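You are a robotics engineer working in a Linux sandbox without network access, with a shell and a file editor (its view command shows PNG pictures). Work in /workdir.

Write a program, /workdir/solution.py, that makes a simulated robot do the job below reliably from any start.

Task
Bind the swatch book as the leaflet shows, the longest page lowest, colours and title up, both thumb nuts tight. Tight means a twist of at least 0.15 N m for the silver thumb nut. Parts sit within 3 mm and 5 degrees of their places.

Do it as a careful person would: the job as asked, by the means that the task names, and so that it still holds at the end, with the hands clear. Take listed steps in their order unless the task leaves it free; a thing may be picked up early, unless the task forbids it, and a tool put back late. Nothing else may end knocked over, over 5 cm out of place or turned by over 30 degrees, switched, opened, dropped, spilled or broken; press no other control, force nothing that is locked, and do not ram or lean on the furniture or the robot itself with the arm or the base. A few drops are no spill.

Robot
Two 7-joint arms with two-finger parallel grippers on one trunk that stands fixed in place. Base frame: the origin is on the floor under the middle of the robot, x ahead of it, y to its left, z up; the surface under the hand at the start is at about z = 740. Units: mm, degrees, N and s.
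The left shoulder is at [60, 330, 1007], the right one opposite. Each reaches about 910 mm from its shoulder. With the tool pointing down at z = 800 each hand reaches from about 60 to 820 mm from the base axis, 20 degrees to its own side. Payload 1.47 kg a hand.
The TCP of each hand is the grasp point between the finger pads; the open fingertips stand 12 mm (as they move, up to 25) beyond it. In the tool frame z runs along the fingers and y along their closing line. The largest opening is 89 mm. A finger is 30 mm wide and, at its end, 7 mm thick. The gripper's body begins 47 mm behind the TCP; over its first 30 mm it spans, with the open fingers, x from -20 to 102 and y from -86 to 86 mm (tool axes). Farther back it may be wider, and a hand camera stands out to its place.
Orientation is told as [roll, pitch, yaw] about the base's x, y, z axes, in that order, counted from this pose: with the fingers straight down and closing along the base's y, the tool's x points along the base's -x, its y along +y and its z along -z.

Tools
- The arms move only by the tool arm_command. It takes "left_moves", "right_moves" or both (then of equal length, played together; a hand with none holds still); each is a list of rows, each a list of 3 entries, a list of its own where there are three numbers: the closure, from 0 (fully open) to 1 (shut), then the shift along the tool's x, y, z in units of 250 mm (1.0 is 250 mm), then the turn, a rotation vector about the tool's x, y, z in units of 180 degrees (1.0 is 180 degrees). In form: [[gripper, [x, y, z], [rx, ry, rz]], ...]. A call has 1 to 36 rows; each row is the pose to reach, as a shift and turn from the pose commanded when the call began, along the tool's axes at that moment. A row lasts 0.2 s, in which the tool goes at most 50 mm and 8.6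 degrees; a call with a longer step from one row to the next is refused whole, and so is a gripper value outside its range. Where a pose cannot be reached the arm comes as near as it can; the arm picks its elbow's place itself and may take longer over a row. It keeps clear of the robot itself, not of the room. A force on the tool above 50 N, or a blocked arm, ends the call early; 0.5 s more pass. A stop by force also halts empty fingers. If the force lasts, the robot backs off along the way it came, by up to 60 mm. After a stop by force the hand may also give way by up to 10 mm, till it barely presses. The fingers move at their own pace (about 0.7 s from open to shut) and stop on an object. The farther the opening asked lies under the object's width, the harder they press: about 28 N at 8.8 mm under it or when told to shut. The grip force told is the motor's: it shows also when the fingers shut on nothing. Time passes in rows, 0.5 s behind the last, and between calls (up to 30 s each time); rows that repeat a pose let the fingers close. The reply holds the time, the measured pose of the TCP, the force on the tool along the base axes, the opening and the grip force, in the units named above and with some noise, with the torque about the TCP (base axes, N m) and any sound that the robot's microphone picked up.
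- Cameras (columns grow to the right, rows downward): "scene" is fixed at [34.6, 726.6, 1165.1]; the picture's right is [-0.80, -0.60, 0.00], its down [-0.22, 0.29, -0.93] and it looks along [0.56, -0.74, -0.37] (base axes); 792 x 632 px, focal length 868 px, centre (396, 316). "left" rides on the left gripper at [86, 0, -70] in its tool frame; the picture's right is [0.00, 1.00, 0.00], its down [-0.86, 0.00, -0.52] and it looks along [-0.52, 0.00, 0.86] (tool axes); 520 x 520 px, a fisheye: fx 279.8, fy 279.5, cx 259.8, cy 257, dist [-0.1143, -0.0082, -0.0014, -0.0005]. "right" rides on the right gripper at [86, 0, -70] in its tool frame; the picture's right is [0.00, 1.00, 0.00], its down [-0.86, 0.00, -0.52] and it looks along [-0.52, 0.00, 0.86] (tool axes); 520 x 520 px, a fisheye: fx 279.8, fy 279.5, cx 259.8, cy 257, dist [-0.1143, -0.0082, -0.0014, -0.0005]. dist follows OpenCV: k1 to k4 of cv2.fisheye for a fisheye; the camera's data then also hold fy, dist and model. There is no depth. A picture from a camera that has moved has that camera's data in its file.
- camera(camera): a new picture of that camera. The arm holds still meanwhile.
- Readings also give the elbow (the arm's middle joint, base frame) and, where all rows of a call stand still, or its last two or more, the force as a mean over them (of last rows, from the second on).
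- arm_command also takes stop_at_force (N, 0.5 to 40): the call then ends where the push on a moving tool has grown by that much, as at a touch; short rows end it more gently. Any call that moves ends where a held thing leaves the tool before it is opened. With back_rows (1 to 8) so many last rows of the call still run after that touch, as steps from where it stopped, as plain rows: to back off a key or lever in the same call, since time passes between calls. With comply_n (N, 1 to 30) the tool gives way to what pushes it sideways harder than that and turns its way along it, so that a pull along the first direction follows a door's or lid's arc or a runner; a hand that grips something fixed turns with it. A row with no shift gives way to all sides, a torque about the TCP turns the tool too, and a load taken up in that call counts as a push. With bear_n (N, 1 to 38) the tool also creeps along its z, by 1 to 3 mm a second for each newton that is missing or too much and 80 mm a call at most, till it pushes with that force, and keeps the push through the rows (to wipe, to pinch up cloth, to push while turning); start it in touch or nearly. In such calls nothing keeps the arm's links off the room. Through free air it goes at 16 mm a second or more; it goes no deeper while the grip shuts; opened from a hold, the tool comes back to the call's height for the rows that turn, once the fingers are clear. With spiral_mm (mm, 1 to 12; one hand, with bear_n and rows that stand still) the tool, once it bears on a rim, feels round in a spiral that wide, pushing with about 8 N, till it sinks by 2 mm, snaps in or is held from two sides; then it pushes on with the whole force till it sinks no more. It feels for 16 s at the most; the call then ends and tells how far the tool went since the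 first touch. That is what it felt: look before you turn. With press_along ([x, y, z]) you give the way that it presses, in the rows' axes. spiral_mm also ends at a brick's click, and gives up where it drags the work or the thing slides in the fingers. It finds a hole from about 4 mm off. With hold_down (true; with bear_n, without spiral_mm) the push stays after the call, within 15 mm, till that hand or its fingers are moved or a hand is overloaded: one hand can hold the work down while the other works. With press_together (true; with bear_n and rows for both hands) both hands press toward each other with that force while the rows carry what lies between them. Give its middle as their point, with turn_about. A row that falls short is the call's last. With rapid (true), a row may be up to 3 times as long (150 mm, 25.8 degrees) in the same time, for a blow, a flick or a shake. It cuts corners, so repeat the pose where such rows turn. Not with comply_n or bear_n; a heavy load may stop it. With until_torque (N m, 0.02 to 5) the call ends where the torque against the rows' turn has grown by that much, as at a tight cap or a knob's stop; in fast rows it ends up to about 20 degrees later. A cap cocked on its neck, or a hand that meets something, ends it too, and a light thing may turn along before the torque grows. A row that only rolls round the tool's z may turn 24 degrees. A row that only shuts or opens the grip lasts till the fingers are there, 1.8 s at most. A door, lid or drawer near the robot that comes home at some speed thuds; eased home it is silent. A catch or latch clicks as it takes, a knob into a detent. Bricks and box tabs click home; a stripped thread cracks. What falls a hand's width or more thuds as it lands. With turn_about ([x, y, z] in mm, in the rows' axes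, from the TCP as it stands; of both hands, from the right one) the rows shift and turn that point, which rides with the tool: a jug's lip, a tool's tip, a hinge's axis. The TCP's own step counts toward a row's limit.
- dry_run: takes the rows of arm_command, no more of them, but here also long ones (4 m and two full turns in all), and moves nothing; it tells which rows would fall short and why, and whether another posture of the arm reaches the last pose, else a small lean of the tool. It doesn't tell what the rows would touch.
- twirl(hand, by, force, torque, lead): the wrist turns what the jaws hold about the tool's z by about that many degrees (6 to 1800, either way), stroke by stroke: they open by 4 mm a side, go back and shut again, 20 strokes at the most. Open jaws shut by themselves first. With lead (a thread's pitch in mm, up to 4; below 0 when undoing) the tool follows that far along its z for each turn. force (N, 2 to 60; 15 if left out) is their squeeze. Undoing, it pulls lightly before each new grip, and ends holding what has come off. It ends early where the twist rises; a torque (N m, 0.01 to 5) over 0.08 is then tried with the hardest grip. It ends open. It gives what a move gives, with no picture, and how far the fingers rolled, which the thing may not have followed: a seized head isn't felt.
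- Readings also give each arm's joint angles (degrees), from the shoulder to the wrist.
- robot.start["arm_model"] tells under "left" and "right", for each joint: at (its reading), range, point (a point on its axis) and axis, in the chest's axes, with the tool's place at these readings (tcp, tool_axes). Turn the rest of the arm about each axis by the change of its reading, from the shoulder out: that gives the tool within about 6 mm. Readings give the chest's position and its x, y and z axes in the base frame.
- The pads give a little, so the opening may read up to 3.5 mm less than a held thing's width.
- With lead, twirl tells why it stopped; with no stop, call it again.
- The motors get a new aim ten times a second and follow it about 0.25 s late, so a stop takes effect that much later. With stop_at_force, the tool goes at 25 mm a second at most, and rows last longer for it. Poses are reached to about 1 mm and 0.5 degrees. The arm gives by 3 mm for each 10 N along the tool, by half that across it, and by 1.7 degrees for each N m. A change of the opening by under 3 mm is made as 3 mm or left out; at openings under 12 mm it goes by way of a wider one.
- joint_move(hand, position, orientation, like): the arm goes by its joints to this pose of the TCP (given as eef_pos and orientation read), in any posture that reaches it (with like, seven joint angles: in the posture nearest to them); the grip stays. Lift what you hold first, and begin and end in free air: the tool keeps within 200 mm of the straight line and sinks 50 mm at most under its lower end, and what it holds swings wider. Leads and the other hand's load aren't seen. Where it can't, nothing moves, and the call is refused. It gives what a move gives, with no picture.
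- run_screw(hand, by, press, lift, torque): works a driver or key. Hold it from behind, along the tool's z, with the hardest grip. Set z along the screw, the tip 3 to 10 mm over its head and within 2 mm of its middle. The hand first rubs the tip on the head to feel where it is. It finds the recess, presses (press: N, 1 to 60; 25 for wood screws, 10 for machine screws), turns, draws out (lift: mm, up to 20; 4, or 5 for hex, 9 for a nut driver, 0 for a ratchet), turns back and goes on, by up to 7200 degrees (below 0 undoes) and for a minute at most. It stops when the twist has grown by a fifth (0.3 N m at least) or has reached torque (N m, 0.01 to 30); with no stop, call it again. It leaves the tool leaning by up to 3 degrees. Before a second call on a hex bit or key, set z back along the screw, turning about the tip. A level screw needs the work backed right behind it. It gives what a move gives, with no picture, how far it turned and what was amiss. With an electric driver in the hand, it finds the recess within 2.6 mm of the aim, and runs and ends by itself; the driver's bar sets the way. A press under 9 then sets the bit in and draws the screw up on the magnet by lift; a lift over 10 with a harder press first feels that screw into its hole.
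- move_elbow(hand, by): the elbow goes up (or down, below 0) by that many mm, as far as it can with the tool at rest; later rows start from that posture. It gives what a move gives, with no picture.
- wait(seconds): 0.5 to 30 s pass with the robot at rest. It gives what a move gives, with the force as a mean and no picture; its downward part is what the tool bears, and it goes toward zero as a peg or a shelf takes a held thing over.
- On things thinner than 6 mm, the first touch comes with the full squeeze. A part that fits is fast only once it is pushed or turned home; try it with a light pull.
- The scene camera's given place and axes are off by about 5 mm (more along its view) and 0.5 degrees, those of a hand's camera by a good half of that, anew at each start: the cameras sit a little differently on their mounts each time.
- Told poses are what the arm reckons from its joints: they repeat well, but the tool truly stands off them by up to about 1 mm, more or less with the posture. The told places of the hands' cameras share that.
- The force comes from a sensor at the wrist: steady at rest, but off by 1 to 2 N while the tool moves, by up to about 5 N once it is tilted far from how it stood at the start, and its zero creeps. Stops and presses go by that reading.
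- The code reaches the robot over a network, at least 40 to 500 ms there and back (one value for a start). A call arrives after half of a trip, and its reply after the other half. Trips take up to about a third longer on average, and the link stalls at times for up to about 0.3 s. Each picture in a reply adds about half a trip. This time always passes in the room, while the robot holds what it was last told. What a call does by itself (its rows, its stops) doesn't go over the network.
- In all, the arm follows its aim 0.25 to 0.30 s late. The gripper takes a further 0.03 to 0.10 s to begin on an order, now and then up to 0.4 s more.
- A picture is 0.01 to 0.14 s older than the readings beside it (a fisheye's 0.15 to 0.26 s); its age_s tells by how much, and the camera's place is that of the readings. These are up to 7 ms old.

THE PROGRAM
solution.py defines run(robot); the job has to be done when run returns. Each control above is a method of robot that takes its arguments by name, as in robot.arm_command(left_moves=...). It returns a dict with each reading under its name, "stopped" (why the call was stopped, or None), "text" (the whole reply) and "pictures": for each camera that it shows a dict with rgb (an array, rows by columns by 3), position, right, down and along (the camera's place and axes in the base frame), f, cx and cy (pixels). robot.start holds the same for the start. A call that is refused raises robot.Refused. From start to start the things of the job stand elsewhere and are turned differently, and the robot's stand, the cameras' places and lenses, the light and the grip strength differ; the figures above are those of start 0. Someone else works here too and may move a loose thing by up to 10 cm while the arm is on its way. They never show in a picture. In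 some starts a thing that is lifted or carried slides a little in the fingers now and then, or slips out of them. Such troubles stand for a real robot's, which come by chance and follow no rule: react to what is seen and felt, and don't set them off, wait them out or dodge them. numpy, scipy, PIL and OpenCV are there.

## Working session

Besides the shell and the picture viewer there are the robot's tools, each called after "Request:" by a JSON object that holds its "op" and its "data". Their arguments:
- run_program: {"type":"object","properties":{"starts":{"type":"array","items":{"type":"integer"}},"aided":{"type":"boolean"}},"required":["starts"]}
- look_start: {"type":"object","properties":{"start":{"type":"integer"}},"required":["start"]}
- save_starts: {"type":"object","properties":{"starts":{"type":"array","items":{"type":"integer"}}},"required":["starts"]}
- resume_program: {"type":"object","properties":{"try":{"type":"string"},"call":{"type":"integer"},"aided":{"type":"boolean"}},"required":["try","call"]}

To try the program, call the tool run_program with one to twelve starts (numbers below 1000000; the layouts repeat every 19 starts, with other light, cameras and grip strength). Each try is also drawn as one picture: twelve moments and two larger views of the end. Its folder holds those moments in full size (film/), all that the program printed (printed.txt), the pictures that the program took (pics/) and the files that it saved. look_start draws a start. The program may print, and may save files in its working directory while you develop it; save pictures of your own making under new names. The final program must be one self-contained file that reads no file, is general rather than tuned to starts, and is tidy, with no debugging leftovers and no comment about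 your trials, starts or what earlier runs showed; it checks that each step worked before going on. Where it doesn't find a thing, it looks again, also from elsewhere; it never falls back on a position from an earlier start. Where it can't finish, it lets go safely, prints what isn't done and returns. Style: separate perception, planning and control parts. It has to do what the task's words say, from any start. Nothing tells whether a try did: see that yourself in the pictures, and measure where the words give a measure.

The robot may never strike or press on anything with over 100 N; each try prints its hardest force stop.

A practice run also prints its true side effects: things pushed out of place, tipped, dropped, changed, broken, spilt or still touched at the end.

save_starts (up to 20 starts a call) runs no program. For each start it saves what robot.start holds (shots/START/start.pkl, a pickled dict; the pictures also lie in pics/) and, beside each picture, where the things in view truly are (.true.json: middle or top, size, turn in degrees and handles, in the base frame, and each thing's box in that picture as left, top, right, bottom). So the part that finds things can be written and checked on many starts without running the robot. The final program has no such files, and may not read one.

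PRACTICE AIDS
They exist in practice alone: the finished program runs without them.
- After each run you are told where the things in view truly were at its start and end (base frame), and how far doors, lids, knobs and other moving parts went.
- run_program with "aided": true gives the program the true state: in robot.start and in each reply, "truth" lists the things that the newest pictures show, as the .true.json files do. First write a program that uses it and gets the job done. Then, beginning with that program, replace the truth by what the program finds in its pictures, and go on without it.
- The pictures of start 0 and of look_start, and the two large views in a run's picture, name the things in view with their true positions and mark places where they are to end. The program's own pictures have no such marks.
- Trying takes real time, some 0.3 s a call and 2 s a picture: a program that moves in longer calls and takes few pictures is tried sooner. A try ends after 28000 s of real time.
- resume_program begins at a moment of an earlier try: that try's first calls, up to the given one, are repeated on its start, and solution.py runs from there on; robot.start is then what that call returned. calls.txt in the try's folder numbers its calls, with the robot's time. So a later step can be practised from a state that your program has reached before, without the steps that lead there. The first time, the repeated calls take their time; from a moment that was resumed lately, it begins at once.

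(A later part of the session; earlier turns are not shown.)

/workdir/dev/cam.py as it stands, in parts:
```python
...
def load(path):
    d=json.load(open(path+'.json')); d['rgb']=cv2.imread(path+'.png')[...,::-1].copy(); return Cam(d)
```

Request:
{"op": "run_program", "data": {"starts": [0,2,7,12,5,6,11,15,16,17], "aided": true}}

```text
start 0: the program ran to its end; ended at 110 s after 67 calls; force stops 0; side effects: none; picture: runs/005_start0/film.png
truly, at the start (base frame, mm): blue swatch page middle [612.0, 275.0, 760.0], turned -80.0 degrees; teal swatch page middle [512.0, -142.0, 760.0], turned -85.0 degrees; orange swatch page middle [601.0, -130.0, 760.0], turned -81.0 degrees; pink swatch page middle [523.0, 263.0, 760.0], turned -84.0 degrees; black book cover middle [680.0, -119.0, 761.0], turned -83.0 degrees; silver thumb nut middle [671.0, 306.0, 755.0], turned -129.0 degrees; silver thumb nut middle [395.0, 175.0, 748.0], turned 153.0 degrees; swatch book back middle [576.0, 68.0, 763.0], turned -82.0 degrees; grey project board middle [569.0, 67.0, 749.0], turned -82.0 degrees
truly, at the end (base frame, mm): blue swatch page middle [612.0, 275.0, 760.0], turned -80.0 degrees; teal swatch page middle [512.0, -142.0, 760.0], turned -85.0 degrees; orange swatch page middle [601.0, -130.0, 760.0], turned -81.0 degrees; pink swatch page middle [523.0, 263.0, 760.0], turned -84.0 degrees; black book cover middle [680.0, -119.0, 761.0], turned -83.0 degrees; silver thumb nut middle [671.0, 306.0, 755.0], turned -129.0 degrees; silver thumb nut middle [395.0, 175.0, 748.0], turned 153.0 degrees; swatch book back middle [576.0, 68.0, 763.0], turned -82.0 degrees; grey project board middle [569.0, 67.0, 749.0], turned -82.0 degrees
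 [0.1, 0.1, 0.1] T [-0.01, 0.02, -0.01] w 88.8 0.1 stop None pics []
t 80.0 right aim [ 512. -142.  827.] pos [512.1, -142.3, 827.5] [0.1, -0.1, 14.9] F [-0.3, 0.1, 0.1] T [-0.02, -0.04, 0.0] w 88.8 0.0 stop None pics []
t 84.2 right aim [ 512. -142.  797.] pos [512.2, -141.1, 796.8] [-0.1, 0.0, -84.8] F [0.0, -0.1, 0.0] T [0.01, 0.0, 0.0] w 88.8 0.0 stop None pics []
t 85.9 right aim [ 512. -142.  795.] pos [511.3, -142.5, 795.5] [0.0, -0.1, -85.2] F [0.0, 0.2, 0.1] T [-0.03, 0.0, -0.01] w 0.0 22.4 stop None pics []
t 86.9 right aim None pos [511.4, -142.6, 795.4] [0.0, -0.1, -85.2] F [0.0, 0.3, 0.2] T [-0.05, 0.0, -0.01] w 0.0 22.2 stop None pics []
t 89.8 right aim [ 512. -142.  780.] pos [512.1, -142.1, 786.8] [0.0, -0.1, -85.2] F [0.3, 0.1, 0.4] T [0.0, 0.02, -0.01] w 0.0 21.5 stop stopped in row 11 (right hand): the force on the tool changed by as much as was asked; the commanded pose now lies on the row's line, as far along as the tool got pics []
t 91.3 right aim [ 512. -142.  832.] pos [512.0, -142.1, 831.5] [0.2, -0.1, -84.7] F [-0.1, 0.0, 0.1] T [-0.01, -0.01, 0.0] w 0.0 22.8 stop None pics []
t 92.9 right aim None pos [512.0, -142.3, 831.5] [0.2, -0.1, -84.8] F [-0.1, 0.0, 0.2] T [-0.01, -0.01, 0.0] w 88.8 0.1 stop None pics []
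t 94.6 right aim [ 608.  -179.5  860. ] pos [608.1, -180.1, 859.7] [-0.1, 0.0, -81.3] F [-0.4, 0.0, -0.1] T [-0.01, -0.05, -0.01] w 88.8 0.1 stop None pics []
t 96.5 right aim [ 601. -130.  810.] pos [600.6, -129.8, 810.0] [-0.1, 0.0, -80.8] F [-0.2, -0.1, 0.0] T [0.01, -0.03, 0.0] w 88.8 0.1 stop None pics []
t 98.4 right aim [ 601. -130.  850.] pos [601.2, -129.3, 850.7] [-0.1, 0.0, -80.8] F [-0.3, 0.1, 0.0] T [-0.02, -0.05, 0.0] w 88.8 0.0 stop None pics []
t 100.2 right aim [ 687.  -168.5  861. ] pos [686.6, -169.2, 860.3] [0.2, 0.1, -83.2] F [-0.2, -0.3, 0.2] T [0.04, -0.04, -0.01] w 88.8 0.1 stop None pics []
t 102.0 right aim [ 680. -119.  811.] pos [680.3, -119.3, 811.4] [0.0, 0.1, -83.1] F [-0.3, -0.1, -0.5] T [0.01, -0.05, -0.01] w 88.8 0.0 stop None pics []
t 103.8 right aim [ 680. -119.  851.] pos [679.6, -119.1, 850.9] [-0.1, -0.2, -83.1] F [0.1, -0.3, 0.1] T [0.04, 0.01, 0.0] w 88.5 0.0 stop None pics []
t 105.7 right aim [583.2  -1.7 844. ] pos [582.6, -1.4, 844.2] [-0.1, 0.0, -81.7] F [-0.2, -0.2, 0.1] T [0.03, -0.04, -0.01] w 88.8 0.2 stop None pics []
t 109.6 right aim [ 400. -400.  950.] pos [398.9, -400.1, 949.2] [0.2, -0.2, 0.0] F [-0.4, -0.1, 0.3] T [0.01, -0.06, -0.01] w 88.8 0.1 stop None pics []

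start 2: the program ran to its end; ended at 96 s after 67 calls; force stops 0; side effects: none; picture: runs/005_start2/film.png
truly, at the start (base frame, mm): blue swatch page middle [707.0, 297.0, 760.0], turned -75.0 degrees; teal swatch page middle [644.0, -127.0, 760.0], turned -80.0 degrees; orange swatch page middle [732.0, -108.0, 760.0], turned -76.0 degrees; pink swatch page middle [619.0, 277.0, 760.0], turned -79.0 degrees; black book cover middle [810.0, -90.0, 761.0], turned -78.0 degrees; silver thumb nut middle [494.0, 328.0, 755.0], turned 67.0 degrees; silver thumb nut middle [556.0, 19.0, 755.0], turned -175.0 degrees
truly, at the end (base frame, mm): blue swatch page middle [707.0, 297.0, 760.0], turned -75.0 degrees; teal swatch page middle [644.0, -127.0, 760.0], turned -80.0 degrees; orange swatch page middle [732.0, -108.0, 760.0], turned -76.0 degrees; pink swatch page middle [619.0, 277.0, 760.0], turned -79.0 degrees; black book cover middle [810.0, -90.0, 761.0], turned -78.0 degrees; silver thumb nut middle [494.0, 328.0, 755.0], turned 67.0 degrees; silver thumb nut middle [556.0, 19.0, 755.0], turned -175.0 degrees
  795.] pos [643.5, -126.7, 794.8] [0.3, -0.2, -80.2] F [0.1, 0.0, -0.1] T [0.0, 0.01, 0.0] w 0.0 18.7 stop None pics []
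t 69.2 right aim None pos [643.6, -126.7, 794.8] [0.3, -0.2, -80.2] F [0.1, 0.0, -0.1] T [0.0, 0.02, 0.0] w 0.0 19.5 stop None pics []
t 72.1 right aim [ 644. -127.  780.] pos [644.1, -126.9, 786.3] [0.3, -0.2, -80.2] F [0.2, 0.0, 0.4] T [0.01, 0.02, 0.0] w 0.0 17.7 stop stopped in row 12 (right hand): the force on the tool changed by as much as was asked; the commanded pose now lies on the row's line, as far along as the tool got pics []
t 73.5 right aim [ 644. -127.  832.] pos [643.8, -127.5, 832.3] [0.0, 0.3, -80.2] F [0.1, 0.0, -0.1] T [-0.01, 0.02, 0.0] w 0.0 19.3 stop None pics []
t 74.9 right aim None pos [643.8, -127.5, 832.3] [0.0, 0.3, -80.2] F [0.1, 0.0, -0.1] T [-0.01, 0.02, 0.0] w 88.4 0.1 stop None pics []
t 76.5 right aim [ 743.2 -156.7  860. ] pos [743.0, -156.2, 859.7] [1.8, -0.3, -75.9] F [0.1, 0.0, -0.2] T [0.01, 0.02, 0.0] w 88.4 0.1 stop None pics []
t 78.0 right aim [ 732. -108.  810.] pos [731.8, -107.6, 809.9] [2.2, 0.2, -75.9] F [0.2, 0.1, -0.2] T [-0.01, 0.03, 0.0] w 88.4 0.1 stop None pics []
t 79.5 right aim [ 732. -108.  850.] pos [732.3, -108.5, 850.6] [2.2, 0.2, -75.9] F [0.2, -0.1, -0.1] T [0.01, 0.03, 0.0] w 88.4 0.0 stop None pics []
t 81.1 right aim [ 821.2 -138.7  861. ] pos [821.5, -138.7, 860.8] [19.6, 0.8, -78.2] F [0.1, 0.0, -0.3] T [0.01, -0.01, 0.0] w 88.4 0.1 stop None pics []
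t 82.6 right aim [810. -90. 811.] pos [810.0, -90.1, 810.5] [19.9, 1.8, -77.4] F [0.2, -0.2, -0.2] T [0.03, 0.02, 0.01] w 88.4 0.0 stop None pics []
t 84.1 right aim [810. -90. 851.] pos [810.0, -89.7, 851.5] [21.7, 2.4, -77.8] F [0.2, 0.1, -0.2] T [-0.01, 0.02, -0.01] w 88.4 0.2 stop None pics []
t 85.9 right aim [702.5  18.8 844. ] pos [702.0, 18.5, 842.7] [8.0, 1.9, -76.6] F [0.3, 0.0, 0.0] T [0.0, 0.06, 0.0] w 88.4 0.1 stop None pics []
t 87.8 right aim [569.5 -39.5 845. ] pos [568.9, -39.4, 845.3] [0.2, 0.1, -77.1] F [0.2, 0.1, -0.2] T [-0.02, 0.04, 0.0] w 88.4 0.2 stop None pics []
t 91.2 right aim [556.  19. 825.] pos [556.1, 19.3, 824.6] [-0.2, 0.0, 13.0] F [0.1, -0.2, -0.3] T [0.03, 0.02, 0.0] w 88.4 0.1 stop None pics []
t 92.5 right aim [556.  19. 855.] pos [557.1, 18.6, 854.9] [0.3, 0.1, 13.0] F [0.3, 0.1, -0.2] T [-0.01, 0.05, 0.0] w 88.4 0.0 stop None pics []
t 95.9 right aim [ 400. -400.  950.] pos [399.1, -399.1, 951.6] [-0.1, 0.0, 0.1] F [-0.1, 0.1, -0.1] T [-0.02, -0.01, 0.0] w 88.4 0.0 stop None pics []

start 7: the program ran to its end; ended at 102 s after 67 calls; force stops 0; side effects: none; picture: runs/005_start7/film.png
truly, at the start (base frame, mm): blue swatch page middle [534.0, 173.0, 760.0], turned -92.0 degrees; teal swatch page middle [348.0, -214.0, 760.0], turned -97.0 degrees; orange swatch page middle [438.0, -221.0, 760.0], turned -93.0 degrees; pink swatch page middle [444.0, 180.0, 760.0], turned -96.0 degrees; black book cover middle [518.0, -227.0, 761.0], turned -95.0 degrees; silver thumb nut middle [310.0, 245.0, 750.0], turned 119.0 degrees; silver thumb nut middle [308.0, -29.0, 755.0], turned -154.0 degrees; swatch book back middle [455.0, -21.0, 763.0], turned -94.0 degrees; grey project board middle [448.0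, -21.0, 749.0], turned -94.0 degrees; swatch book leaflet middle [732.0, -78.0, 873.0], turned -96.0 degrees
truly, at the end (base frame, mm): blue swatch page middle [534.0, 173.0, 760.0], turned -92.0 degrees; teal swatch page middle [348.0, -214.0, 760.0], turned -97.0 degrees; orange swatch page middle [438.0, -221.0, 760.0], turned -93.0 degrees; pink swatch page middle [444.0, 180.0, 760.0], turned -96.0 degrees; black book cover middle [518.0, -227.0, 761.0], turned -95.0 degrees; silver thumb nut middle [310.0, 245.0, 750.0], turned 119.0 degrees; silver thumb nut middle [308.0, -29.0, 755.0], turned -154.0 degrees; beech feed block middle [469.0, 761.0, 765.0], turned -91.0 degrees; black hand wheel middle [583.0, 737.0, 782.0], turned -105.0 degrees; swatch book back middle [455.0, -21.0, 763.0], turned -94.0 degrees; grey project board middle [448.0, -21.0, 749.0], turned -94.0 degrees
s [348.3, -214.2, 795.2] [-0.2, 0.0, -97.1] F [0.1, 0.2, 0.2] T [-0.02, 0.03, 0.01] w 0.0 21.6 stop None pics []
t 74.0 right aim None pos [348.4, -214.1, 795.3] [-0.2, 0.1, -97.0] F [0.1, 0.1, 0.1] T [-0.01, 0.04, 0.01] w 0.0 21.4 stop None pics []
t 77.0 right aim [ 348. -214.  780.] pos [348.4, -214.3, 786.3] [-0.2, 0.0, -97.0] F [0.1, 0.0, 0.6] T [0.0, 0.01, 0.01] w 0.0 21.4 stop stopped in row 12 (right hand): the force on the tool changed by as much as was asked; the commanded pose now lies on the row's line, as far along as the tool got pics []
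t 78.5 right aim [ 348. -214.  832.] pos [347.7, -213.4, 831.5] [0.2, 0.0, -97.1] F [0.2, 0.0, 0.1] T [-0.01, 0.04, 0.01] w 0.0 21.3 stop None pics []
t 80.0 right aim None pos [347.7, -213.4, 831.4] [0.1, 0.0, -97.1] F [0.2, 0.1, 0.1] T [-0.01, 0.04, 0.01] w 88.4 0.1 stop None pics []
t 81.7 right aim [ 434.5 -270.9  860. ] pos [434.2, -271.5, 860.5] [0.0, 0.1, -92.9] F [0.1, 0.1, 0.1] T [-0.01, 0.02, 0.0] w 88.4 0.0 stop None pics []
t 83.4 right aim [ 438. -221.  810.] pos [438.5, -221.3, 810.2] [0.1, 0.1, -92.9] F [0.1, 0.1, 0.2] T [-0.01, 0.01, 0.01] w 88.4 0.1 stop None pics []
t 84.9 right aim [ 438. -221.  850.] pos [438.1, -220.7, 850.1] [0.0, -0.5, -93.3] F [-0.1, 0.2, 0.0] T [-0.02, -0.01, 0.01] w 88.4 0.1 stop None pics []
t 86.6 right aim [ 514.5 -276.9  861. ] pos [514.9, -276.3, 859.9] [-0.2, 0.2, -94.7] F [0.1, 0.1, 0.1] T [0.0, 0.01, 0.02] w 88.4 0.0 stop None pics []
t 88.3 right aim [ 518. -227.  811.] pos [517.6, -226.8, 811.2] [-0.1, 0.3, -94.9] F [0.1, 0.0, 0.0] T [0.0, 0.01, 0.02] w 88.4 0.0 stop None pics []
t 89.9 right aim [ 518. -227.  851.] pos [518.2, -227.5, 851.1] [0.2, -0.1, -95.4] F [0.0, 0.2, 0.0] T [-0.02, 0.0, 0.01] w 88.4 0.0 stop None pics []
t 91.8 right aim [448.3 -91.7 844. ] pos [447.6, -91.3, 843.8] [0.2, -0.1, -93.9] F [0.1, 0.1, 0.0] T [0.0, 0.02, 0.02] w 88.4 0.0 stop None pics []
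t 93.9 right aim [303.8 -88.9 845. ] pos [303.8, -89.2, 845.3] [0.2, -0.1, -93.9] F [0.1, -0.1, 0.1] T [0.02, 0.02, 0.01] w 88.4 0.1 stop None pics []
t 97.6 right aim [308. -29. 825.] pos [308.0, -28.4, 824.7] [0.0, 0.2, -3.9] F [0.1, -0.1, 0.2] T [0.01, 0.02, 0.01] w 88.4 0.1 stop None pics []
t 99.2 right aim [308. -29. 855.] pos [308.8, -29.5, 855.6] [0.0, 0.2, -4.0] F [0.1, 0.1, 0.0] T [-0.01, 0.02, 0.01] w 88.4 0.0 stop None pics []
t 102.3 right aim [ 400. -400.  950.] pos [397.7, -400.4, 949.1] [-0.1, -0.2, -0.2] F [0.1, 0.1, 0.1] T [0.0, 0.02, 0.02] w 88.4 0.0 stop None pics []

start 12: the program ran to its end; ended at 99 s after 67 calls; force stops 0; side effects: none; picture: runs/005_start12/film.png
truly, at the start (base frame, mm): blue swatch page middle [582.0, 337.0, 760.0], turned -77.0 degrees; teal swatch page middle [507.0, -85.0, 760.0], turned -82.0 degrees; orange swatch page middle [595.0, -68.0, 760.0], turned -78.0 degrees; pink swatch page middle [494.0, 320.0, 760.0], turned -81.0 degrees; black book cover middle [673.0, -52.0, 761.0], turned -80.0 degrees; silver thumb nut middle [395.0, 110.0, 751.0], turned 129.0 degrees; silver thumb nut middle [644.0, 367.0, 755.0], turned 20.0 degrees; swatch book back middle [558.0, 129.0, 763.0], turned -79.0 degrees; grey project board middle [552.0, 128.0, 749.0], turned -79.0 degrees
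truly, at the end (base frame, mm): blue swatch page middle [582.0, 337.0, 760.0], turned -77.0 degrees; teal swatch page middle [507.0, -85.0, 760.0], turned -82.0 degrees; orange swatch page middle [595.0, -68.0, 760.0], turned -78.0 degrees; pink swatch page middle [494.0, 320.0, 760.0], turned -81.0 degrees; black book cover middle [673.0, -52.0, 761.0], turned -80.0 degrees; silver thumb nut middle [395.0, 110.0, 751.0], turned 129.0 degrees; silver thumb nut middle [644.0, 367.0, 755.0], turned 20.0 degrees; swatch book back middle [558.0, 129.0, 763.0], turned -79.0 degrees; grey project board middle [552.0, 128.0, 749.0], turned -79.0 degrees
 [507.0, -85.5, 826.6] [-0.1, 0.0, -82.1] F [-0.1, -0.1, 0.2] T [0.03, -0.02, 0.0] w 88.9 0.1 stop None pics []
t 73.2 right aim [507. -85. 827.] pos [506.9, -84.4, 826.8] [-0.1, -0.2, 18.1] F [-0.3, 0.2, 0.6] T [-0.03, -0.04, 0.01] w 88.9 0.1 stop None pics []
t 77.0 right aim [507. -85. 797.] pos [507.2, -85.0, 797.2] [-0.2, 0.0, -82.0] F [-0.2, -0.5, 0.3] T [0.08, -0.03, 0.01] w 88.9 0.0 stop None pics []
t 78.3 right aim [507. -85. 795.] pos [507.2, -86.1, 794.8] [0.2, 0.0, -82.0] F [-0.7, -0.6, 0.5] T [0.08, -0.1, 0.01] w 0.0 16.3 stop None pics []
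t 79.1 right aim None pos [507.3, -85.6, 795.0] [0.2, 0.0, -82.0] F [-0.5, -0.5, 0.1] T [0.08, -0.08, 0.0] w 0.0 16.5 stop None pics []
t 81.9 right aim [507. -85. 780.] pos [507.3, -85.1, 786.6] [0.2, 0.0, -82.0] F [-0.7, -0.2, 1.7] T [-0.01, -0.08, 0.02] w 0.0 15.1 stop stopped in row 11 (right hand): the force on the tool changed by as much as was asked; the commanded pose now lies on the row's line, as far along as the tool got pics []
t 83.3 right aim [507. -85. 832.] pos [506.5, -85.0, 832.0] [0.0, -0.1, -82.0] F [-0.5, -0.2, 0.2] T [0.04, -0.08, 0.0] w 0.0 16.2 stop None pics []
t 84.7 right aim None pos [506.5, -85.0, 831.9] [-0.1, -0.1, -82.0] F [-0.6, -0.2, 0.4] T [0.03, -0.08, 0.0] w 88.9 0.1 stop None pics []
t 86.3 right aim [ 604.5 -117.1  860. ] pos [604.7, -117.2, 860.5] [-0.1, -0.1, -77.8] F [-0.4, -0.2, 0.4] T [0.03, -0.06, 0.01] w 88.9 0.1 stop None pics []
t 87.9 right aim [595. -68. 810.] pos [595.1, -67.8, 809.8] [0.1, 0.1, -78.2] F [-0.9, -0.3, 0.4] T [0.04, -0.13, 0.01] w 88.9 0.0 stop None pics []
t 89.4 right aim [595. -68. 850.] pos [595.2, -68.3, 850.2] [0.1, 0.1, -78.3] F [-0.7, -0.1, 0.4] T [0.02, -0.1, 0.0] w 88.9 0.1 stop None pics []
t 91.0 right aim [ 682.5 -101.1  861. ] pos [681.9, -100.5, 860.2] [0.1, 0.0, -79.4] F [-0.4, -0.3, 0.2] T [0.05, -0.06, 0.0] w 88.9 0.1 stop None pics []
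t 92.5 right aim [673. -52. 811.] pos [673.8, -51.9, 811.2] [-0.1, -0.2, -80.3] F [-0.6, -0.3, 0.5] T [0.05, -0.09, 0.01] w 88.9 0.2 stop None pics []
t 93.8 right aim [673. -52. 851.] pos [673.4, -52.3, 851.7] [0.0, 0.3, -80.3] F [-0.6, 0.0, 0.1] T [0.01, -0.09, 0.0] w 88.9 0.1 stop None pics []
t 95.7 right aim [567.7  59.2 844. ] pos [566.7, 58.6, 843.1] [0.0, -0.1, -78.7] F [-1.0, 0.0, 0.2] T [0.0, -0.15, 0.01] w 88.9 0.0 stop None pics []
t 99.4 right aim [ 400. -400.  950.] pos [399.9, -399.5, 950.4] [-0.1, 0.2, 0.1] F [-0.2, -0.3, 0.2] T [0.05, -0.03, 0.01] w 88.9 0.1 stop None pics []

start 5: the program ran to its end; ended at 100 s after 67 calls; force stops 0; side effects: none; picture: runs/005_start5/film.png
truly, at the start (base frame, mm): blue swatch page middle [579.0, 269.0, 760.0], turned -81.0 degrees; teal swatch page middle [477.0, -148.0, 760.0], turned -86.0 degrees; orange swatch page middle [566.0, -136.0, 760.0], turned -82.0 degrees; pink swatch page middle [490.0, 257.0, 760.0], turned -85.0 degrees; black book cover middle [645.0, -126.0, 761.0], turned -84.0 degrees; silver thumb nut middle [411.0, 135.0, 755.0], turned 150.0 degrees; silver thumb nut middle [366.0, 211.0, 755.0], turned 165.0 degrees; swatch book back middle [542.0, 62.0, 763.0], turned -83.0 degrees; grey project board middle [535.0, 61.0, 749.0], turned -83.0 degrees
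truly, at the end (base frame, mm): blue swatch page middle [579.0, 269.0, 760.0], turned -81.0 degrees; teal swatch page middle [477.0, -148.0, 760.0], turned -86.0 degrees; orange swatch page middle [566.0, -136.0, 760.0], turned -82.0 degrees; pink swatch page middle [490.0, 257.0, 760.0], turned -85.0 degrees; black book cover middle [645.0, -126.0, 761.0], turned -84.0 degrees; silver thumb nut middle [411.0, 135.0, 755.0], turned 150.0 degrees; silver thumb nut middle [366.0, 211.0, 755.0], turned 165.0 degrees; swatch book back middle [542.0, 62.0, 763.0], turned -83.0 degrees; grey project board middle [535.0, 61.0, 749.0], turned -83.0 degrees
6.2] F [-0.2, 0.8, 0.0] T [-0.12, -0.02, 0.0] w 89.0 0.0 stop None pics []
t 73.7 right aim [ 477. -148.  827.] pos [477.5, -147.8, 827.4] [0.0, 0.0, 14.0] F [-0.2, 0.4, 0.0] T [-0.05, -0.04, 0.0] w 89.0 0.1 stop None pics []
t 77.5 right aim [ 477. -148.  797.] pos [476.3, -147.8, 797.3] [0.0, 0.1, -85.8] F [0.3, 0.4, 0.0] T [-0.05, 0.04, 0.01] w 89.0 0.2 stop None pics []
t 78.9 right aim [ 477. -148.  795.] pos [477.4, -148.0, 794.8] [0.0, 0.1, -86.3] F [-0.2, 0.5, 0.3] T [-0.07, -0.03, 0.0] w 0.0 13.1 stop None pics []
t 79.8 right aim None pos [477.5, -148.0, 794.9] [0.0, 0.1, -86.3] F [-0.2, 0.5, 0.2] T [-0.07, -0.03, 0.0] w 0.0 13.5 stop None pics []
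t 82.6 right aim [ 477. -148.  780.] pos [477.7, -147.4, 786.1] [0.0, 0.1, -86.3] F [0.0, 0.4, 0.3] T [-0.06, 0.0, 0.0] w 0.0 13.1 stop stopped in row 11 (right hand): the force on the tool changed by as much as was asked; the commanded pose now lies on the row's line, as far along as the tool got pics []
t 84.0 right aim [ 477. -148.  832.] pos [476.2, -148.4, 832.3] [0.4, 0.0, -85.8] F [-0.3, 0.5, 0.1] T [-0.07, -0.04, 0.0] w 0.0 12.8 stop None pics []
t 85.4 right aim None pos [476.2, -148.4, 832.2] [0.4, 0.0, -85.8] F [-0.2, 0.5, 0.2] T [-0.08, -0.03, 0.0] w 88.3 0.0 stop None pics []
t 87.1 right aim [ 572.1 -185.6  860. ] pos [571.9, -186.2, 859.9] [-0.2, 0.0, -82.0] F [-0.4, 0.6, -0.2] T [-0.09, -0.07, 0.0] w 88.3 0.1 stop None pics []
t 88.7 right aim [ 566. -136.  810.] pos [566.8, -135.5, 809.7] [-0.1, 0.0, -82.0] F [-0.1, 0.6, 0.1] T [-0.09, -0.03, 0.0] w 88.3 0.0 stop None pics []
t 90.3 right aim [ 566. -136.  850.] pos [565.8, -136.4, 849.8] [-0.2, 0.0, -82.0] F [-0.2, 0.6, -0.5] T [-0.08, -0.03, 0.01] w 88.3 0.0 stop None pics []
t 92.0 right aim [ 651.1 -175.6  861. ] pos [651.3, -175.5, 861.2] [0.2, -0.1, -83.9] F [-0.7, 0.6, 0.0] T [-0.09, -0.11, 0.01] w 88.3 0.1 stop None pics []
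t 93.7 right aim [ 645. -126.  811.] pos [644.5, -125.7, 811.6] [0.3, -0.1, -83.9] F [0.0, 0.4, -0.1] T [-0.07, -0.02, 0.01] w 88.3 0.1 stop None pics []
t 95.1 right aim [ 645. -126.  851.] pos [645.1, -126.3, 851.2] [-0.2, -0.1, -84.4] F [-0.4, 0.6, -0.2] T [-0.08, -0.07, -0.01] w 88.3 0.0 stop None pics []
t 96.9 right aim [545.4  -7.2 844. ] pos [545.2, -7.5, 844.1] [-0.2, 0.1, -82.9] F [-0.4, 0.7, 0.1] T [-0.08, -0.08, 0.01] w 88.3 0.1 stop None pics []
t 100.3 right aim [ 400. -400.  950.] pos [400.5, -400.7, 948.8] [0.1, 0.0, -0.1] F [-0.2, 0.6, -0.1] T [-0.08, -0.03, 0.0] w 88.3 0.1 stop None pics []

start 6: the program ran to its end; ended at 109 s after 67 calls; force stops 0; side effects: none; picture: runs/005_start6/film.png
truly, at the start (base frame, mm): blue swatch page middle [731.0, 126.0, 760.0], turned -96.0 degrees; teal swatch page middle [524.0, -250.0, 760.0], turned -101.0 degrees; orange swatch page middle [613.0, -262.0, 760.0], turned -97.0 degrees; pink swatch page middle [641.0, 138.0, 760.0], turned -100.0 degrees; black book cover middle [692.0, -273.0, 761.0], turned -99.0 degrees; silver thumb nut middle [712.0, -42.0, 755.0], turned 77.0 degrees; silver thumb nut middle [553.0, 1.0, 755.0], turned -122.0 degrees; swatch book back middle [641.0, -64.0, 763.0], turned -98.0 degrees; grey project board middle [635.0, -63.0, 749.0], turned -98.0 degrees
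truly, at the end (base frame, mm): blue swatch page middle [731.0, 126.0, 760.0], turned -96.0 degrees; teal swatch page middle [524.0, -250.0, 760.0], turned -101.0 degrees; orange swatch page middle [613.0, -262.0, 760.0], turned -97.0 degrees; pink swatch page middle [642.0, 138.0, 760.0], turned -100.0 degrees; black book cover middle [692.0, -273.0, 761.0], turned -99.0 degrees; silver thumb nut middle [712.0, -42.0, 755.0], turned 77.0 degrees; silver thumb nut middle [553.0, 1.0, 755.0], turned -122.0 degrees
2, -100.9] F [0.1, -0.5, -0.2] T [0.08, 0.03, 0.01] w 88.8 0.1 stop None pics []
t 79.3 right aim [ 524. -250.  827.] pos [524.0, -249.7, 827.3] [-0.2, 0.0, -0.9] F [0.0, -0.2, -0.1] T [0.03, 0.01, 0.01] w 88.8 0.1 stop None pics []
t 83.3 right aim [ 524. -250.  797.] pos [524.0, -250.3, 796.8] [-0.1, -0.1, -101.1] F [0.3, -0.1, -0.1] T [0.02, 0.05, 0.0] w 88.8 0.1 stop None pics []
t 85.1 right aim [ 524. -250.  795.] pos [523.9, -249.8, 794.8] [-0.1, -0.1, -101.1] F [0.2, -0.4, 0.0] T [0.06, 0.02, 0.0] w 0.0 16.1 stop None pics []
t 86.0 right aim None pos [523.8, -249.8, 794.9] [-0.1, -0.1, -101.0] F [0.2, -0.4, 0.1] T [0.07, 0.03, 0.0] w 0.0 16.5 stop None pics []
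t 89.0 right aim [ 524. -250.  780.] pos [524.2, -249.8, 786.1] [-0.1, -0.1, -101.1] F [0.3, 0.2, 0.3] T [-0.01, 0.01, 0.0] w 0.0 14.1 stop stopped in row 11 (right hand): the force on the tool changed by as much as was asked; the commanded pose now lies on the row's line, as far along as the tool got pics []
t 90.5 right aim [ 524. -250.  832.] pos [523.9, -250.3, 831.7] [0.0, -0.1, -101.0] F [0.0, -0.1, 0.3] T [0.02, 0.01, 0.0] w 0.0 16.3 stop None pics []
t 92.0 right aim None pos [523.8, -250.3, 831.6] [0.0, -0.1, -101.0] F [0.0, -0.1, 0.2] T [0.02, 0.01, 0.0] w 88.8 0.0 stop None pics []
t 93.8 right aim [ 606.  -311.5  860. ] pos [606.4, -311.5, 860.2] [0.2, 0.2, -96.9] F [0.2, -0.1, 0.1] T [0.0, 0.04, 0.0] w 88.8 0.1 stop None pics []
t 95.7 right aim [ 613. -262.  810.] pos [613.2, -261.8, 810.1] [-0.1, 0.2, -97.0] F [0.6, -0.1, 0.0] T [0.02, 0.08, 0.01] w 88.8 0.0 stop None pics []
t 97.3 right aim [ 613. -262.  850.] pos [612.5, -262.0, 850.0] [-0.1, 0.1, -96.9] F [0.0, -0.4, -0.3] T [0.07, 0.01, 0.0] w 88.8 0.1 stop None pics []
t 99.1 right aim [ 685.  -322.5  861. ] pos [684.8, -323.0, 860.6] [-0.1, -0.2, -98.8] F [0.2, -0.2, 0.0] T [0.03, 0.03, 0.0] w 88.8 0.2 stop None pics []
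t 100.9 right aim [ 692. -273.  811.] pos [693.0, -272.6, 811.8] [0.4, -0.1, -99.3] F [0.1, -0.3, 0.2] T [0.04, 0.03, 0.01] w 88.8 0.1 stop None pics []
t 102.6 right aim [ 692. -273.  851.] pos [692.2, -273.4, 851.7] [-0.1, -0.2, -99.3] F [0.1, -0.1, 0.1] T [0.03, 0.01, 0.0] w 88.8 0.0 stop None pics []
t 104.5 right aim [ 627.1 -132.   844. ] pos [625.6, -132.0, 843.8] [-0.1, 0.0, -97.8] F [0.2, -0.4, -0.2] T [0.06, 0.05, 0.0] w 88.8 0.1 stop None pics []
t 108.6 right aim [ 400. -400.  950.] pos [400.3, -401.0, 948.5] [0.3, 0.0, 0.2] F [0.1, -0.1, 0.1] T [0.03, 0.03, 0.0] w 88.8 0.0 stop None pics []

start 11: the program crashed; ended at 22 s after 19 calls; force stops 0; side effects: none; picture: runs/005_start11/film.png
truly, at the start (base frame, mm): blue swatch page middle [716.0, 106.0, 760.0], turned -98.0 degrees; teal swatch page middle [496.0, -262.0, 760.0], turned -103.0 degrees; orange swatch page middle [584.0, -277.0, 760.0], turned -99.0 degrees; pink swatch page middle [628.0, 121.0, 760.0], turned -102.0 degrees; black book cover middle [663.0, -291.0, 761.0], turned -101.0 degrees; silver thumb nut middle [509.0, 9.0, 755.0], turned -111.0 degrees; silver thumb nut middle [756.0, -12.0, 755.0], turned 108.0 degrees; swatch book back middle [620.0, -81.0, 763.0], turned -100.0 degrees; grey project board middle [613.0, -79.0, 749.0], turned -100.0 degrees
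truly, at the end (base frame, mm): blue swatch page middle [716.0, 106.0, 760.0], turned -98.0 degrees; teal swatch page middle [496.0, -262.0, 760.0], turned -103.0 degrees; orange swatch page middle [584.0, -277.0, 760.0], turned -99.0 degrees; pink swatch page middle [628.0, 121.0, 760.0], turned -102.0 degrees; black book cover middle [663.0, -291.0, 761.0], turned -101.0 degrees; silver thumb nut middle [509.0, 9.0, 755.0], turned -111.0 degrees; silver thumb nut middle [756.0, -12.0, 755.0], turned 108.0 degrees; swatch book back middle [620.0, -81.0, 763.0], turned -100.0 degrees; grey project board middle [613.0, -79.0, 749.0], turned -100.0 degrees; swatch book leaflet middle [876.0, -143.0, 873.0], turned -99.0 degrees
t 3.1 left aim [450. 190. 980.] pos [449.6, 189.5, 980.1] [0.0, 0.0, 0.1] F [-0.2, 0.0, 0.2] T [0.0, -0.03, 0.0] w 88.8 0.1 stop None pics []
t 5.2 right aim [ 450. -190.  980.] pos [450.0, -190.4, 979.6] [0.0, 0.0, 0.0] F [-0.1, 0.1, 0.0] T [-0.01, -0.01, 0.0] w 88.8 0.0 stop None pics []
t 8.9 right aim [ 400. -400.  950.] pos [400.2, -399.2, 949.9] [0.0, 0.0, 0.1] F [0.1, -0.2, 0.3] T [0.02, 0.01, 0.0] w 88.8 0.0 stop None pics []
t 10.7 left aim [628. 121. 922.] pos [508.8, 167.1, 959.7] [0.2, 0.0, 25.7] F [-0.5, -0.2, -0.1] T [0.02, -0.08, -0.01] w 88.8 0.0 stop None pics []
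t 12.1 left aim [628. 121. 827.] pos [508.6, 167.1, 960.1] [0.1, 0.0, 26.2] F [-0.4, -0.1, -0.3] T [0.01, -0.07, 0.0] w 88.8 0.1 stop None pics []
t 13.6 left aim [628. 121. 827.] pos [509.3, 166.6, 959.1] [0.2, 0.0, 26.2] F [-0.5, 0.1, 0.2] T [-0.01, -0.08, 0.0] w 88.8 0.0 stop None pics []
t 16.6 left aim [628. 121. 827.] pos [628.2, 121.1, 826.9] [-0.3, 0.0, -21.6] F [0.1, 0.0, 0.2] T [0.0, 0.01, 0.0] w 88.8 0.0 stop None pics []
t 18.9 left aim [628. 121. 797.] pos [628.1, 121.4, 815.8] [-0.2, 0.2, 12.7] F [0.0, -0.3, 0.4] T [0.04, 0.0, 0.0] w 88.8 0.1 stop None pics []
t 20.8 left aim [628. 121. 795.] pos [628.0, 121.5, 816.3] [-0.1, 0.2, 12.6] F [-0.1, -0.2, 0.1] T [0.04, -0.01, 0.0] w 0.0 22.5 stop None pics []
t 21.9 left aim None pos [628.0, 121.5, 816.3] [-0.1, 0.2, 12.6] F [0.0, -0.2, 0.1] T [0.03, 0.0, 0.0] w 0.0 22.8 stop None pics []
Traceback (most recent call last):
  File "solution.py", line 64, in run
    r=e.move(h,c+Z*18,None,step=1,stop_at_force=2.5); e.log.append(('touch',h,r))
  File "solution.py", line 23, in move
    rep=s.upd(s.r.arm_command(**{h+'_moves':rows},**kw))
              ~~~~~~~~~~~~~~~^^^^^^^^^^^^^^^^^^^^^^^^^^
Refused: the rows must be a list of 1 to 36 entries

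start 15: the program ran to its end; ended at 106 s after 67 calls; force stops 0; side effects: none; picture: runs/005_start15/film.png
truly, at the start (base frame, mm): blue swatch page middle [524.0, 214.0, 760.0], turned -86.0 degrees; teal swatch page middle [383.0, -191.0, 760.0], turned -91.0 degrees; orange swatch page middle [473.0, -188.0, 760.0], turned -87.0 degrees; pink swatch page middle [434.0, 211.0, 760.0], turned -90.0 degrees; black book cover middle [553.0, -185.0, 761.0], turned -89.0 degrees; silver thumb nut middle [372.0, 290.0, 755.0], turned 37.0 degrees; silver thumb nut middle [388.0, 71.0, 755.0], turned 26.0 degrees; swatch book back middle [467.0, 12.0, 763.0], turned -88.0 degrees; grey project board middle [461.0, 12.0, 749.0], turned -88.0 degrees; swatch book leaflet middle [750.0, 34.0, 873.0], turned -87.0 degrees
truly, at the end (base frame, mm): blue swatch page middle [524.0, 214.0, 760.0], turned -86.0 degrees; teal swatch page middle [383.0, -191.0, 760.0], turned -91.0 degrees; orange swatch page middle [473.0, -188.0, 760.0], turned -87.0 degrees; pink swatch page middle [434.0, 211.0, 760.0], turned -90.0 degrees; black book cover middle [553.0, -185.0, 761.0], turned -89.0 degrees; silver thumb nut middle [372.0, 290.0, 755.0], turned 37.0 degrees; silver thumb nut middle [388.0, 71.0, 755.0], turned 26.0 degrees; black hand wheel middle [510.0, 780.0, 782.0], turned -99.0 degrees; beech feed block middle [394.0, 791.0, 765.0], turned -85.0 degrees; swatch book back middle [467.0, 12.0, 763.0], turned -88.0 degrees; grey project board middle [461.0, 12.0, 749.0], turned -88.0 degrees
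1, 0.2, -91.0] F [-0.1, 0.3, -0.1] T [-0.05, -0.01, 0.0] w 88.8 0.1 stop None pics []
t 77.7 right aim [ 383. -191.  827.] pos [382.7, -191.2, 827.3] [0.2, 0.0, 9.1] F [0.1, 0.2, 0.0] T [-0.03, 0.02, -0.01] w 88.8 0.0 stop None pics []
t 81.6 right aim [ 383. -191.  797.] pos [383.4, -190.8, 796.7] [-0.1, -0.1, -91.1] F [0.2, 0.0, -0.2] T [-0.01, 0.02, -0.01] w 88.8 0.0 stop None pics []
t 83.2 right aim [ 383. -191.  795.] pos [382.7, -192.0, 795.5] [0.2, -0.2, -91.0] F [0.0, 0.0, -0.1] T [0.0, 0.01, 0.0] w 0.0 22.6 stop None pics []
t 84.1 right aim None pos [382.8, -191.9, 795.6] [0.2, -0.1, -91.0] F [-0.1, 0.1, -0.1] T [-0.01, -0.02, 0.0] w 0.0 22.7 stop None pics []
t 87.0 right aim [ 383. -191.  780.] pos [383.3, -191.3, 786.6] [0.2, -0.2, -91.0] F [-0.1, 0.0, 0.2] T [-0.01, 0.01, 0.0] w 0.0 22.3 stop stopped in row 11 (right hand): the force on the tool changed by as much as was asked; the commanded pose now lies on the row's line, as far along as the tool got pics []
t 88.5 right aim [ 383. -191.  832.] pos [382.4, -190.4, 832.1] [-0.1, 0.0, -91.0] F [0.4, 0.1, -0.1] T [-0.01, 0.06, -0.01] w 0.0 22.7 stop None pics []
t 90.0 right aim None pos [382.5, -190.4, 832.0] [-0.1, 0.0, -91.0] F [0.3, 0.2, 0.0] T [-0.03, 0.05, -0.01] w 88.8 0.1 stop None pics []
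t 91.7 right aim [ 474.7 -238.   860. ] pos [474.7, -238.1, 860.2] [0.2, 0.0, -87.1] F [0.0, 0.2, -0.1] T [-0.03, -0.01, -0.01] w 88.8 0.1 stop None pics []
t 93.6 right aim [ 473. -188.  810.] pos [473.3, -188.0, 809.8] [0.0, 0.1, -87.1] F [0.0, 0.2, 0.1] T [-0.03, 0.0, 0.0] w 88.8 0.2 stop None pics []
t 95.4 right aim [ 473. -188.  850.] pos [472.5, -188.1, 850.2] [0.1, 0.1, -87.0] F [0.3, 0.3, 0.0] T [-0.05, 0.04, -0.01] w 88.8 0.0 stop None pics []
t 97.1 right aim [ 554.7 -235.   861. ] pos [555.7, -234.7, 860.8] [-0.1, 0.0, -88.6] F [0.0, 0.1, 0.0] T [-0.02, -0.01, 0.0] w 88.8 0.0 stop None pics []
t 98.8 right aim [ 553. -185.  811.] pos [552.6, -185.3, 810.8] [-0.1, 0.0, -89.1] F [0.1, 0.5, 0.0] T [-0.09, 0.03, 0.0] w 88.8 0.0 stop None pics []
t 100.6 right aim [ 553. -185.  851.] pos [553.5, -185.6, 850.8] [-0.1, 0.0, -89.1] F [0.0, 0.2, 0.0] T [-0.03, 0.0, 0.0] w 88.8 0.0 stop None pics []
t 102.5 right aim [466.5 -58.2 844. ] pos [466.2, -57.2, 843.7] [0.2, -0.1, -88.0] F [0.3, 0.1, -0.1] T [-0.02, 0.04, 0.0] w 88.8 0.1 stop None pics []
t 106.3 right aim [ 400. -400.  950.] pos [399.8, -399.8, 950.3] [0.1, 0.3, 0.1] F [-0.4, 0.3, 0.3] T [-0.06, -0.06, 0.0] w 88.8 0.0 stop None pics []

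start 16: the program ran to its end; ended at 103 s after 67 calls; force stops 0; side effects: none; picture: runs/005_start16/film.png
truly, at the start (base frame, mm): blue swatch page middle [637.0, 293.0, 760.0], turned -76.0 degrees; teal swatch page middle [570.0, -131.0, 760.0], turned -81.0 degrees; orange swatch page middle [658.0, -112.0, 760.0], turned -77.0 degrees; pink swatch page middle [549.0, 273.0, 760.0], turned -80.0 degrees; black book cover middle [736.0, -95.0, 761.0], turned -79.0 degrees; silver thumb nut middle [687.0, 172.0, 755.0], turned 173.0 degrees; silver thumb nut middle [565.0, -16.0, 755.0], turned 160.0 degrees; swatch book back middle [617.0, 84.0, 763.0], turned -78.0 degrees; grey project board middle [611.0, 82.0, 749.0], turned -78.0 degrees
truly, at the end (base frame, mm): blue swatch page middle [637.0, 293.0, 760.0], turned -76.0 degrees; teal swatch page middle [570.0, -131.0, 760.0], turned -81.0 degrees; orange swatch page middle [658.0, -112.0, 760.0], turned -77.0 degrees; pink swatch page middle [549.0, 273.0, 760.0], turned -80.0 degrees; black book cover middle [736.0, -95.0, 761.0], turned -79.0 degrees; silver thumb nut middle [687.0, 172.0, 755.0], turned 173.0 degrees; silver thumb nut middle [565.0, -16.0, 755.0], turned 160.0 degrees; swatch book back middle [617.0, 84.0, 763.0], turned -78.0 degrees; grey project board middle [611.0, 82.0, 749.0], turned -78.0 degrees
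.] pos [569.9, -131.0, 794.1] [-0.1, -0.1, -81.1] F [0.2, 0.2, 0.0] T [-0.03, 0.02, 0.01] w 0.0 22.6 stop None pics []
t 73.9 right aim None pos [569.8, -131.0, 794.2] [-0.1, -0.1, -81.1] F [0.1, 0.2, 0.0] T [-0.04, 0.02, 0.01] w 0.0 22.2 stop None pics []
t 76.8 right aim [ 570. -131.  780.] pos [570.2, -131.0, 786.7] [-0.1, -0.1, -81.1] F [0.2, 0.0, 0.5] T [0.01, 0.01, 0.0] w 0.0 21.7 stop stopped in row 11 (right hand): the force on the tool changed by as much as was asked; the commanded pose now lies on the row's line, as far along as the tool got pics []
t 78.3 right aim [ 570. -131.  832.] pos [569.4, -131.0, 832.5] [-0.1, -0.1, -81.1] F [0.3, 0.1, 0.2] T [-0.01, 0.04, 0.0] w 0.0 22.9 stop None pics []
t 79.8 right aim None pos [569.4, -131.0, 832.3] [-0.1, -0.1, -81.1] F [-0.1, 0.3, 0.2] T [-0.04, -0.02, 0.0] w 88.8 0.1 stop None pics []
t 81.5 right aim [ 668.4 -160.9  860. ] pos [668.1, -161.0, 859.7] [0.0, 0.2, -76.9] F [0.0, 0.0, -0.1] T [-0.01, 0.01, 0.01] w 88.8 0.0 stop None pics []
t 83.2 right aim [ 658. -112.  810.] pos [658.3, -111.1, 810.0] [0.3, -0.1, -77.1] F [-0.1, 0.1, 0.0] T [-0.01, -0.01, 0.0] w 88.8 0.1 stop None pics []
t 85.0 right aim [ 658. -112.  850.] pos [658.4, -112.9, 849.9] [-0.2, -0.3, -77.0] F [0.0, -0.1, 0.0] T [0.02, 0.01, 0.01] w 88.8 0.1 stop None pics []
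t 86.7 right aim [ 746.4 -143.9  861. ] pos [746.1, -143.3, 861.4] [4.1, 0.6, -78.7] F [0.3, 0.0, 0.2] T [0.01, 0.04, 0.0] w 88.8 0.1 stop None pics []
t 88.4 right aim [736. -95. 811.] pos [735.7, -95.4, 810.7] [3.9, 0.5, -79.3] F [0.0, -0.1, 0.4] T [0.0, 0.0, 0.01] w 88.8 0.0 stop None pics []
t 90.1 right aim [736. -95. 851.] pos [736.2, -95.1, 851.7] [4.0, 0.5, -78.8] F [0.1, 0.0, 0.1] T [0.0, 0.02, 0.01] w 88.8 0.2 stop None pics []
t 92.0 right aim [627.6  15.  844. ] pos [628.0, 15.6, 843.4] [0.0, 0.0, -78.1] F [0.2, -0.2, 0.0] T [0.03, 0.03, 0.0] w 88.8 0.0 stop None pics []
t 94.0 right aim [577.5 -74.7 845. ] pos [577.0, -74.5, 845.0] [0.0, 0.0, -78.0] F [0.0, 0.1, 0.3] T [-0.02, 0.0, 0.0] w 88.8 0.1 stop None pics []
t 97.7 right aim [565. -16. 825.] pos [565.6, -16.0, 825.7] [-0.1, -0.1, 12.0] F [0.0, 0.2, 0.1] T [-0.03, 0.0, 0.01] w 88.8 0.0 stop None pics []
t 99.2 right aim [565. -16. 855.] pos [564.6, -16.0, 854.1] [0.2, 0.0, 12.0] F [-0.3, -0.2, 0.6] T [0.02, -0.04, 0.0] w 88.8 0.0 stop None pics []
t 102.5 right aim [ 400. -400.  950.] pos [400.4, -400.6, 951.0] [-0.1, 0.0, 0.0] F [0.2, 0.2, 0.2] T [-0.03, 0.03, 0.0] w 88.8 0.0 stop None pics []

start 17: the program ran to its end; ended at 129 s after 67 calls; force stops 0; side effects: none; picture: runs/005_start17/film.png
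truly, at the start (base frame, mm): blue swatch page middle [639.0, 270.0, 760.0], turned -84.0 degrees; teal swatch page middle [512.0, -140.0, 760.0], turned -89.0 degrees; orange swatch page middle [602.0, -133.0, 760.0], turned -85.0 degrees; pink swatch page middle [549.0, 264.0, 760.0], turned -88.0 degrees; black book cover middle [682.0, -128.0, 761.0], turned -87.0 degrees; silver thumb nut middle [479.0, 63.0, 755.0], turned 22.0 degrees; silver thumb nut middle [672.0, -8.0, 755.0], turned -115.0 degrees; swatch book back middle [590.0, 66.0, 763.0], turned -86.0 degrees; grey project board middle [583.0, 66.0, 749.0], turned -86.0 degrees
truly, at the end (base frame, mm): blue swatch page middle [639.0, 270.0, 760.0], turned -84.0 degrees; teal swatch page middle [512.0, -140.0, 760.0], turned -89.0 degrees; orange swatch page middle [602.0, -133.0, 760.0], turned -85.0 degrees; pink swatch page middle [549.0, 264.0, 760.0], turned -88.0 degrees; black book cover middle [682.0, -128.0, 761.0], turned -87.0 degrees; silver thumb nut middle [479.0, 63.0, 755.0], turned 22.0 degrees; silver thumb nut middle [672.0, -8.0, 755.0], turned -115.0 degrees; swatch book back middle [590.0, 66.0, 763.0], turned -86.0 degrees; grey project board middle [583.0, 66.0, 749.0], turned -86.0 degrees
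-88.9] F [0.1, -0.1, -0.3] T [0.0, 0.01, -0.02] w 0.0 22.3 stop None pics []
t 92.7 right aim None pos [512.4, -139.8, 794.6] [0.0, -0.2, -88.9] F [0.0, 0.0, -0.2] T [-0.01, -0.01, -0.02] w 0.0 22.6 stop None pics []
t 95.8 right aim [ 512. -140.  780.] pos [512.0, -139.5, 786.4] [0.0, -0.2, -89.0] F [0.3, -0.2, 0.1] T [0.01, 0.03, -0.01] w 0.0 22.4 stop stopped in row 10 (right hand): the force on the tool changed by as much as was asked; the commanded pose now lies on the row's line, as far along as the tool got pics []
t 97.6 right aim [ 512. -140.  832.] pos [511.4, -140.3, 832.0] [0.0, 0.4, -89.0] F [0.0, -0.2, -0.2] T [0.02, 0.0, -0.01] w 0.0 22.9 stop None pics []
t 99.5 right aim None pos [511.5, -140.3, 831.9] [0.0, 0.4, -89.0] F [0.2, -0.1, -0.2] T [0.01, 0.02, -0.01] w 88.7 0.1 stop None pics []
t 101.7 right aim [ 605.5 -182.9  860. ] pos [605.5, -183.4, 859.8] [-0.1, 0.0, -85.3] F [0.0, 0.1, -0.1] T [-0.02, -0.01, -0.01] w 88.7 0.1 stop None pics []
t 104.2 right aim [ 602. -133.  810.] pos [602.2, -133.4, 810.2] [-0.1, 0.0, -84.9] F [0.2, 0.0, -0.3] T [-0.01, 0.03, -0.01] w 88.7 0.0 stop None pics []
t 106.7 right aim [ 602. -133.  850.] pos [601.7, -132.8, 850.5] [0.2, 0.0, -85.0] F [0.2, -0.3, 0.0] T [0.05, 0.02, -0.01] w 88.7 0.1 stop None pics []
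t 108.8 right aim [ 685.5 -177.9  861. ] pos [685.8, -178.0, 860.1] [0.1, 0.1, -87.0] F [0.3, 0.0, -0.3] T [-0.01, 0.04, -0.01] w 88.7 0.1 stop None pics []
t 111.3 right aim [ 682. -128.  811.] pos [681.8, -128.4, 811.1] [0.0, -0.2, -87.0] F [0.3, -0.1, -0.3] T [0.01, 0.05, -0.01] w 88.7 0.0 stop None pics []
t 113.7 right aim [ 682. -128.  851.] pos [682.0, -127.5, 851.4] [0.1, -0.2, -86.9] F [0.2, -0.1, -0.4] T [0.0, 0.02, -0.01] w 88.7 0.1 stop None pics []
t 116.0 right aim [591.  -4. 844.] pos [591.1, -3.9, 844.5] [-0.3, 0.1, -86.2] F [0.2, 0.1, -0.1] T [-0.01, 0.02, 0.0] w 88.7 0.0 stop None pics []
t 119.0 right aim [676.2 -67.9 845. ] pos [676.1, -68.3, 844.8] [0.1, -0.1, -86.0] F [0.0, 0.0, -0.4] T [-0.01, 0.0, -0.01] w 88.7 0.1 stop None pics []
t 122.9 right aim [672.  -8. 825.] pos [672.7, -19.2, 828.8] [0.4, 0.0, -11.3] F [0.1, -0.1, -0.5] T [0.01, 0.01, -0.01] w 88.7 0.0 stop None pics []
t 124.8 right aim [672.  -8. 855.] pos [671.7, -18.3, 831.0] [0.4, 0.0, -9.8] F [0.3, 0.2, -0.2] T [-0.04, 0.05, 0.0] w 88.7 0.1 stop None pics []
t 128.9 right aim [ 400. -400.  950.] pos [399.3, -400.1, 949.7] [0.2, -0.2, 0.0] F [0.1, 0.0, -0.2] T [0.0, 0.01, -0.01] w 88.7 0.0 stop None pics []
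```

```bash
cd /workdir; python3 -c "
import pickle,numpy as np
for s in range(19):
    st=pickle.load(open(f'shots/{s}/start.pkl','rb'))
    print(s,np.round(st['left_joint angles']).astype(int),np.round(st['right_joint angles']).astype(int))
for s in (17,2,7):
  L=pickle.load(open(f'runs/005_start{s}/log.pkl','rb'))
  print('start',s)
  for t,c,r in L:
    if c!='scene' and c+'_joint angles' in r: print('  ',t[:12],c,np.round(r[c+'_eef_pos']).astype(int),np.round(r[c+'_orientation']).astype(int),np.round(r[c+'_joint angles']).astype(int),np.round(r[c+'_elbow']).astype(int))
  print(L[0][2].keys())
  break
L=pickle.load(open('runs/002_start0/log.pkl','rb')); print(L[0][2].keys())
"; sed -n 1,12p runs/005_start17/calls.txt | tr '\n' ';'
```

```text
0 [  73  -24  -44  125  -17   74 -143] [  35   -7   -6  118   -1   69 -151]
1 [  83  -44  -61  128  -39   80 -141] [ -9   8 -29  96   4  77 141]
2 [  70  -34  -39  120  -21   88 -143] [  58  -25  -21  120   -9   83 -140]
3 [  50  -17  -12  115   -4   82 -141] [  82  -40  -67  116  -36   84 -154]
4 [  69  -35  -41  128  -22   81 -142] [  35   -7   -6  118   -1   69 -151]
5 [  64  -36  -35  121  -20   89 -146] [  45  -15   -7  114   -2   81 -141]
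6 [  44   -8  -15  119   -2   69 -150] [  81  -48  -50  125  -35   91 -138]
7 [  46  -22  -11  120   -4   82 -143] [  86  -40  -50  124  -30   85 -134]
8 [  31  -21  -10  128   -4   72 -158] [  42  -12   -3  114   -1   78 -141]
9 [  75  -32  -45  126  -22   79 -141] [  28   -4    2  116    0   68 -150]
10 [  47  -11  -20  122   -4   68 -151] [  93  -36  -52  114  -28   91 -133]
11 [-66 -18  27 115   8  81 139] [  71  -33  -52  122  -26   81 -151]
12 [  34  -36  -18  127  -10   88 -160] [  39   -7    3  104    0   82 -138]
13 [  51  -20  -14  118   -5   82 -141] [  89  -39  -60  122  -34   82 -139]
14 [  37   -6   -7  115   -1   70 -150] [  85  -43  -59  124  -36   84 -140]
15 [  48  -11  -19  114   -4   77 -150] [ 102  -26  -74  118  -26   72 -142]
16 [  71  -30  -40  120  -19   84 -143] [  66  -19  -37  120  -12   75 -146]
17 [  72  -27  -42  122  -18   79 -143] [  90  -39  -50  116  -29   92 -133]
18 [  50  -14  -24  124   -6   69 -151] [  90  -36  -73  112  -35   82 -154]
start 17
   touch left [549 264 787] [ 0  0 92] [  5  20   2 123  -1  36 -80] [ 211  314 1263]
   touch right [ 512 -140  786] [  0   0 -89] [ 144  -41 -117  120  -49   50  -34] [ 257 -416 1213]
dict_keys(['stopped', 'text', 'taken', 'truth', 'pictures'])
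dict_keys(['stopped', 'text', 'taken', 'truth', 'pictures'])
1 1.7 s arm_command;2 3.7 s arm_command;3 4.2 s camera;4 5.0 s camera;5 5.7 s camera;6 8.6 s arm_command;7 12.5 s arm_command;8 13.0 s camera;9 17.4 s arm_command;10 17.9 s camera;11 22.5 s arm_command;12 23.1 s camera;
```

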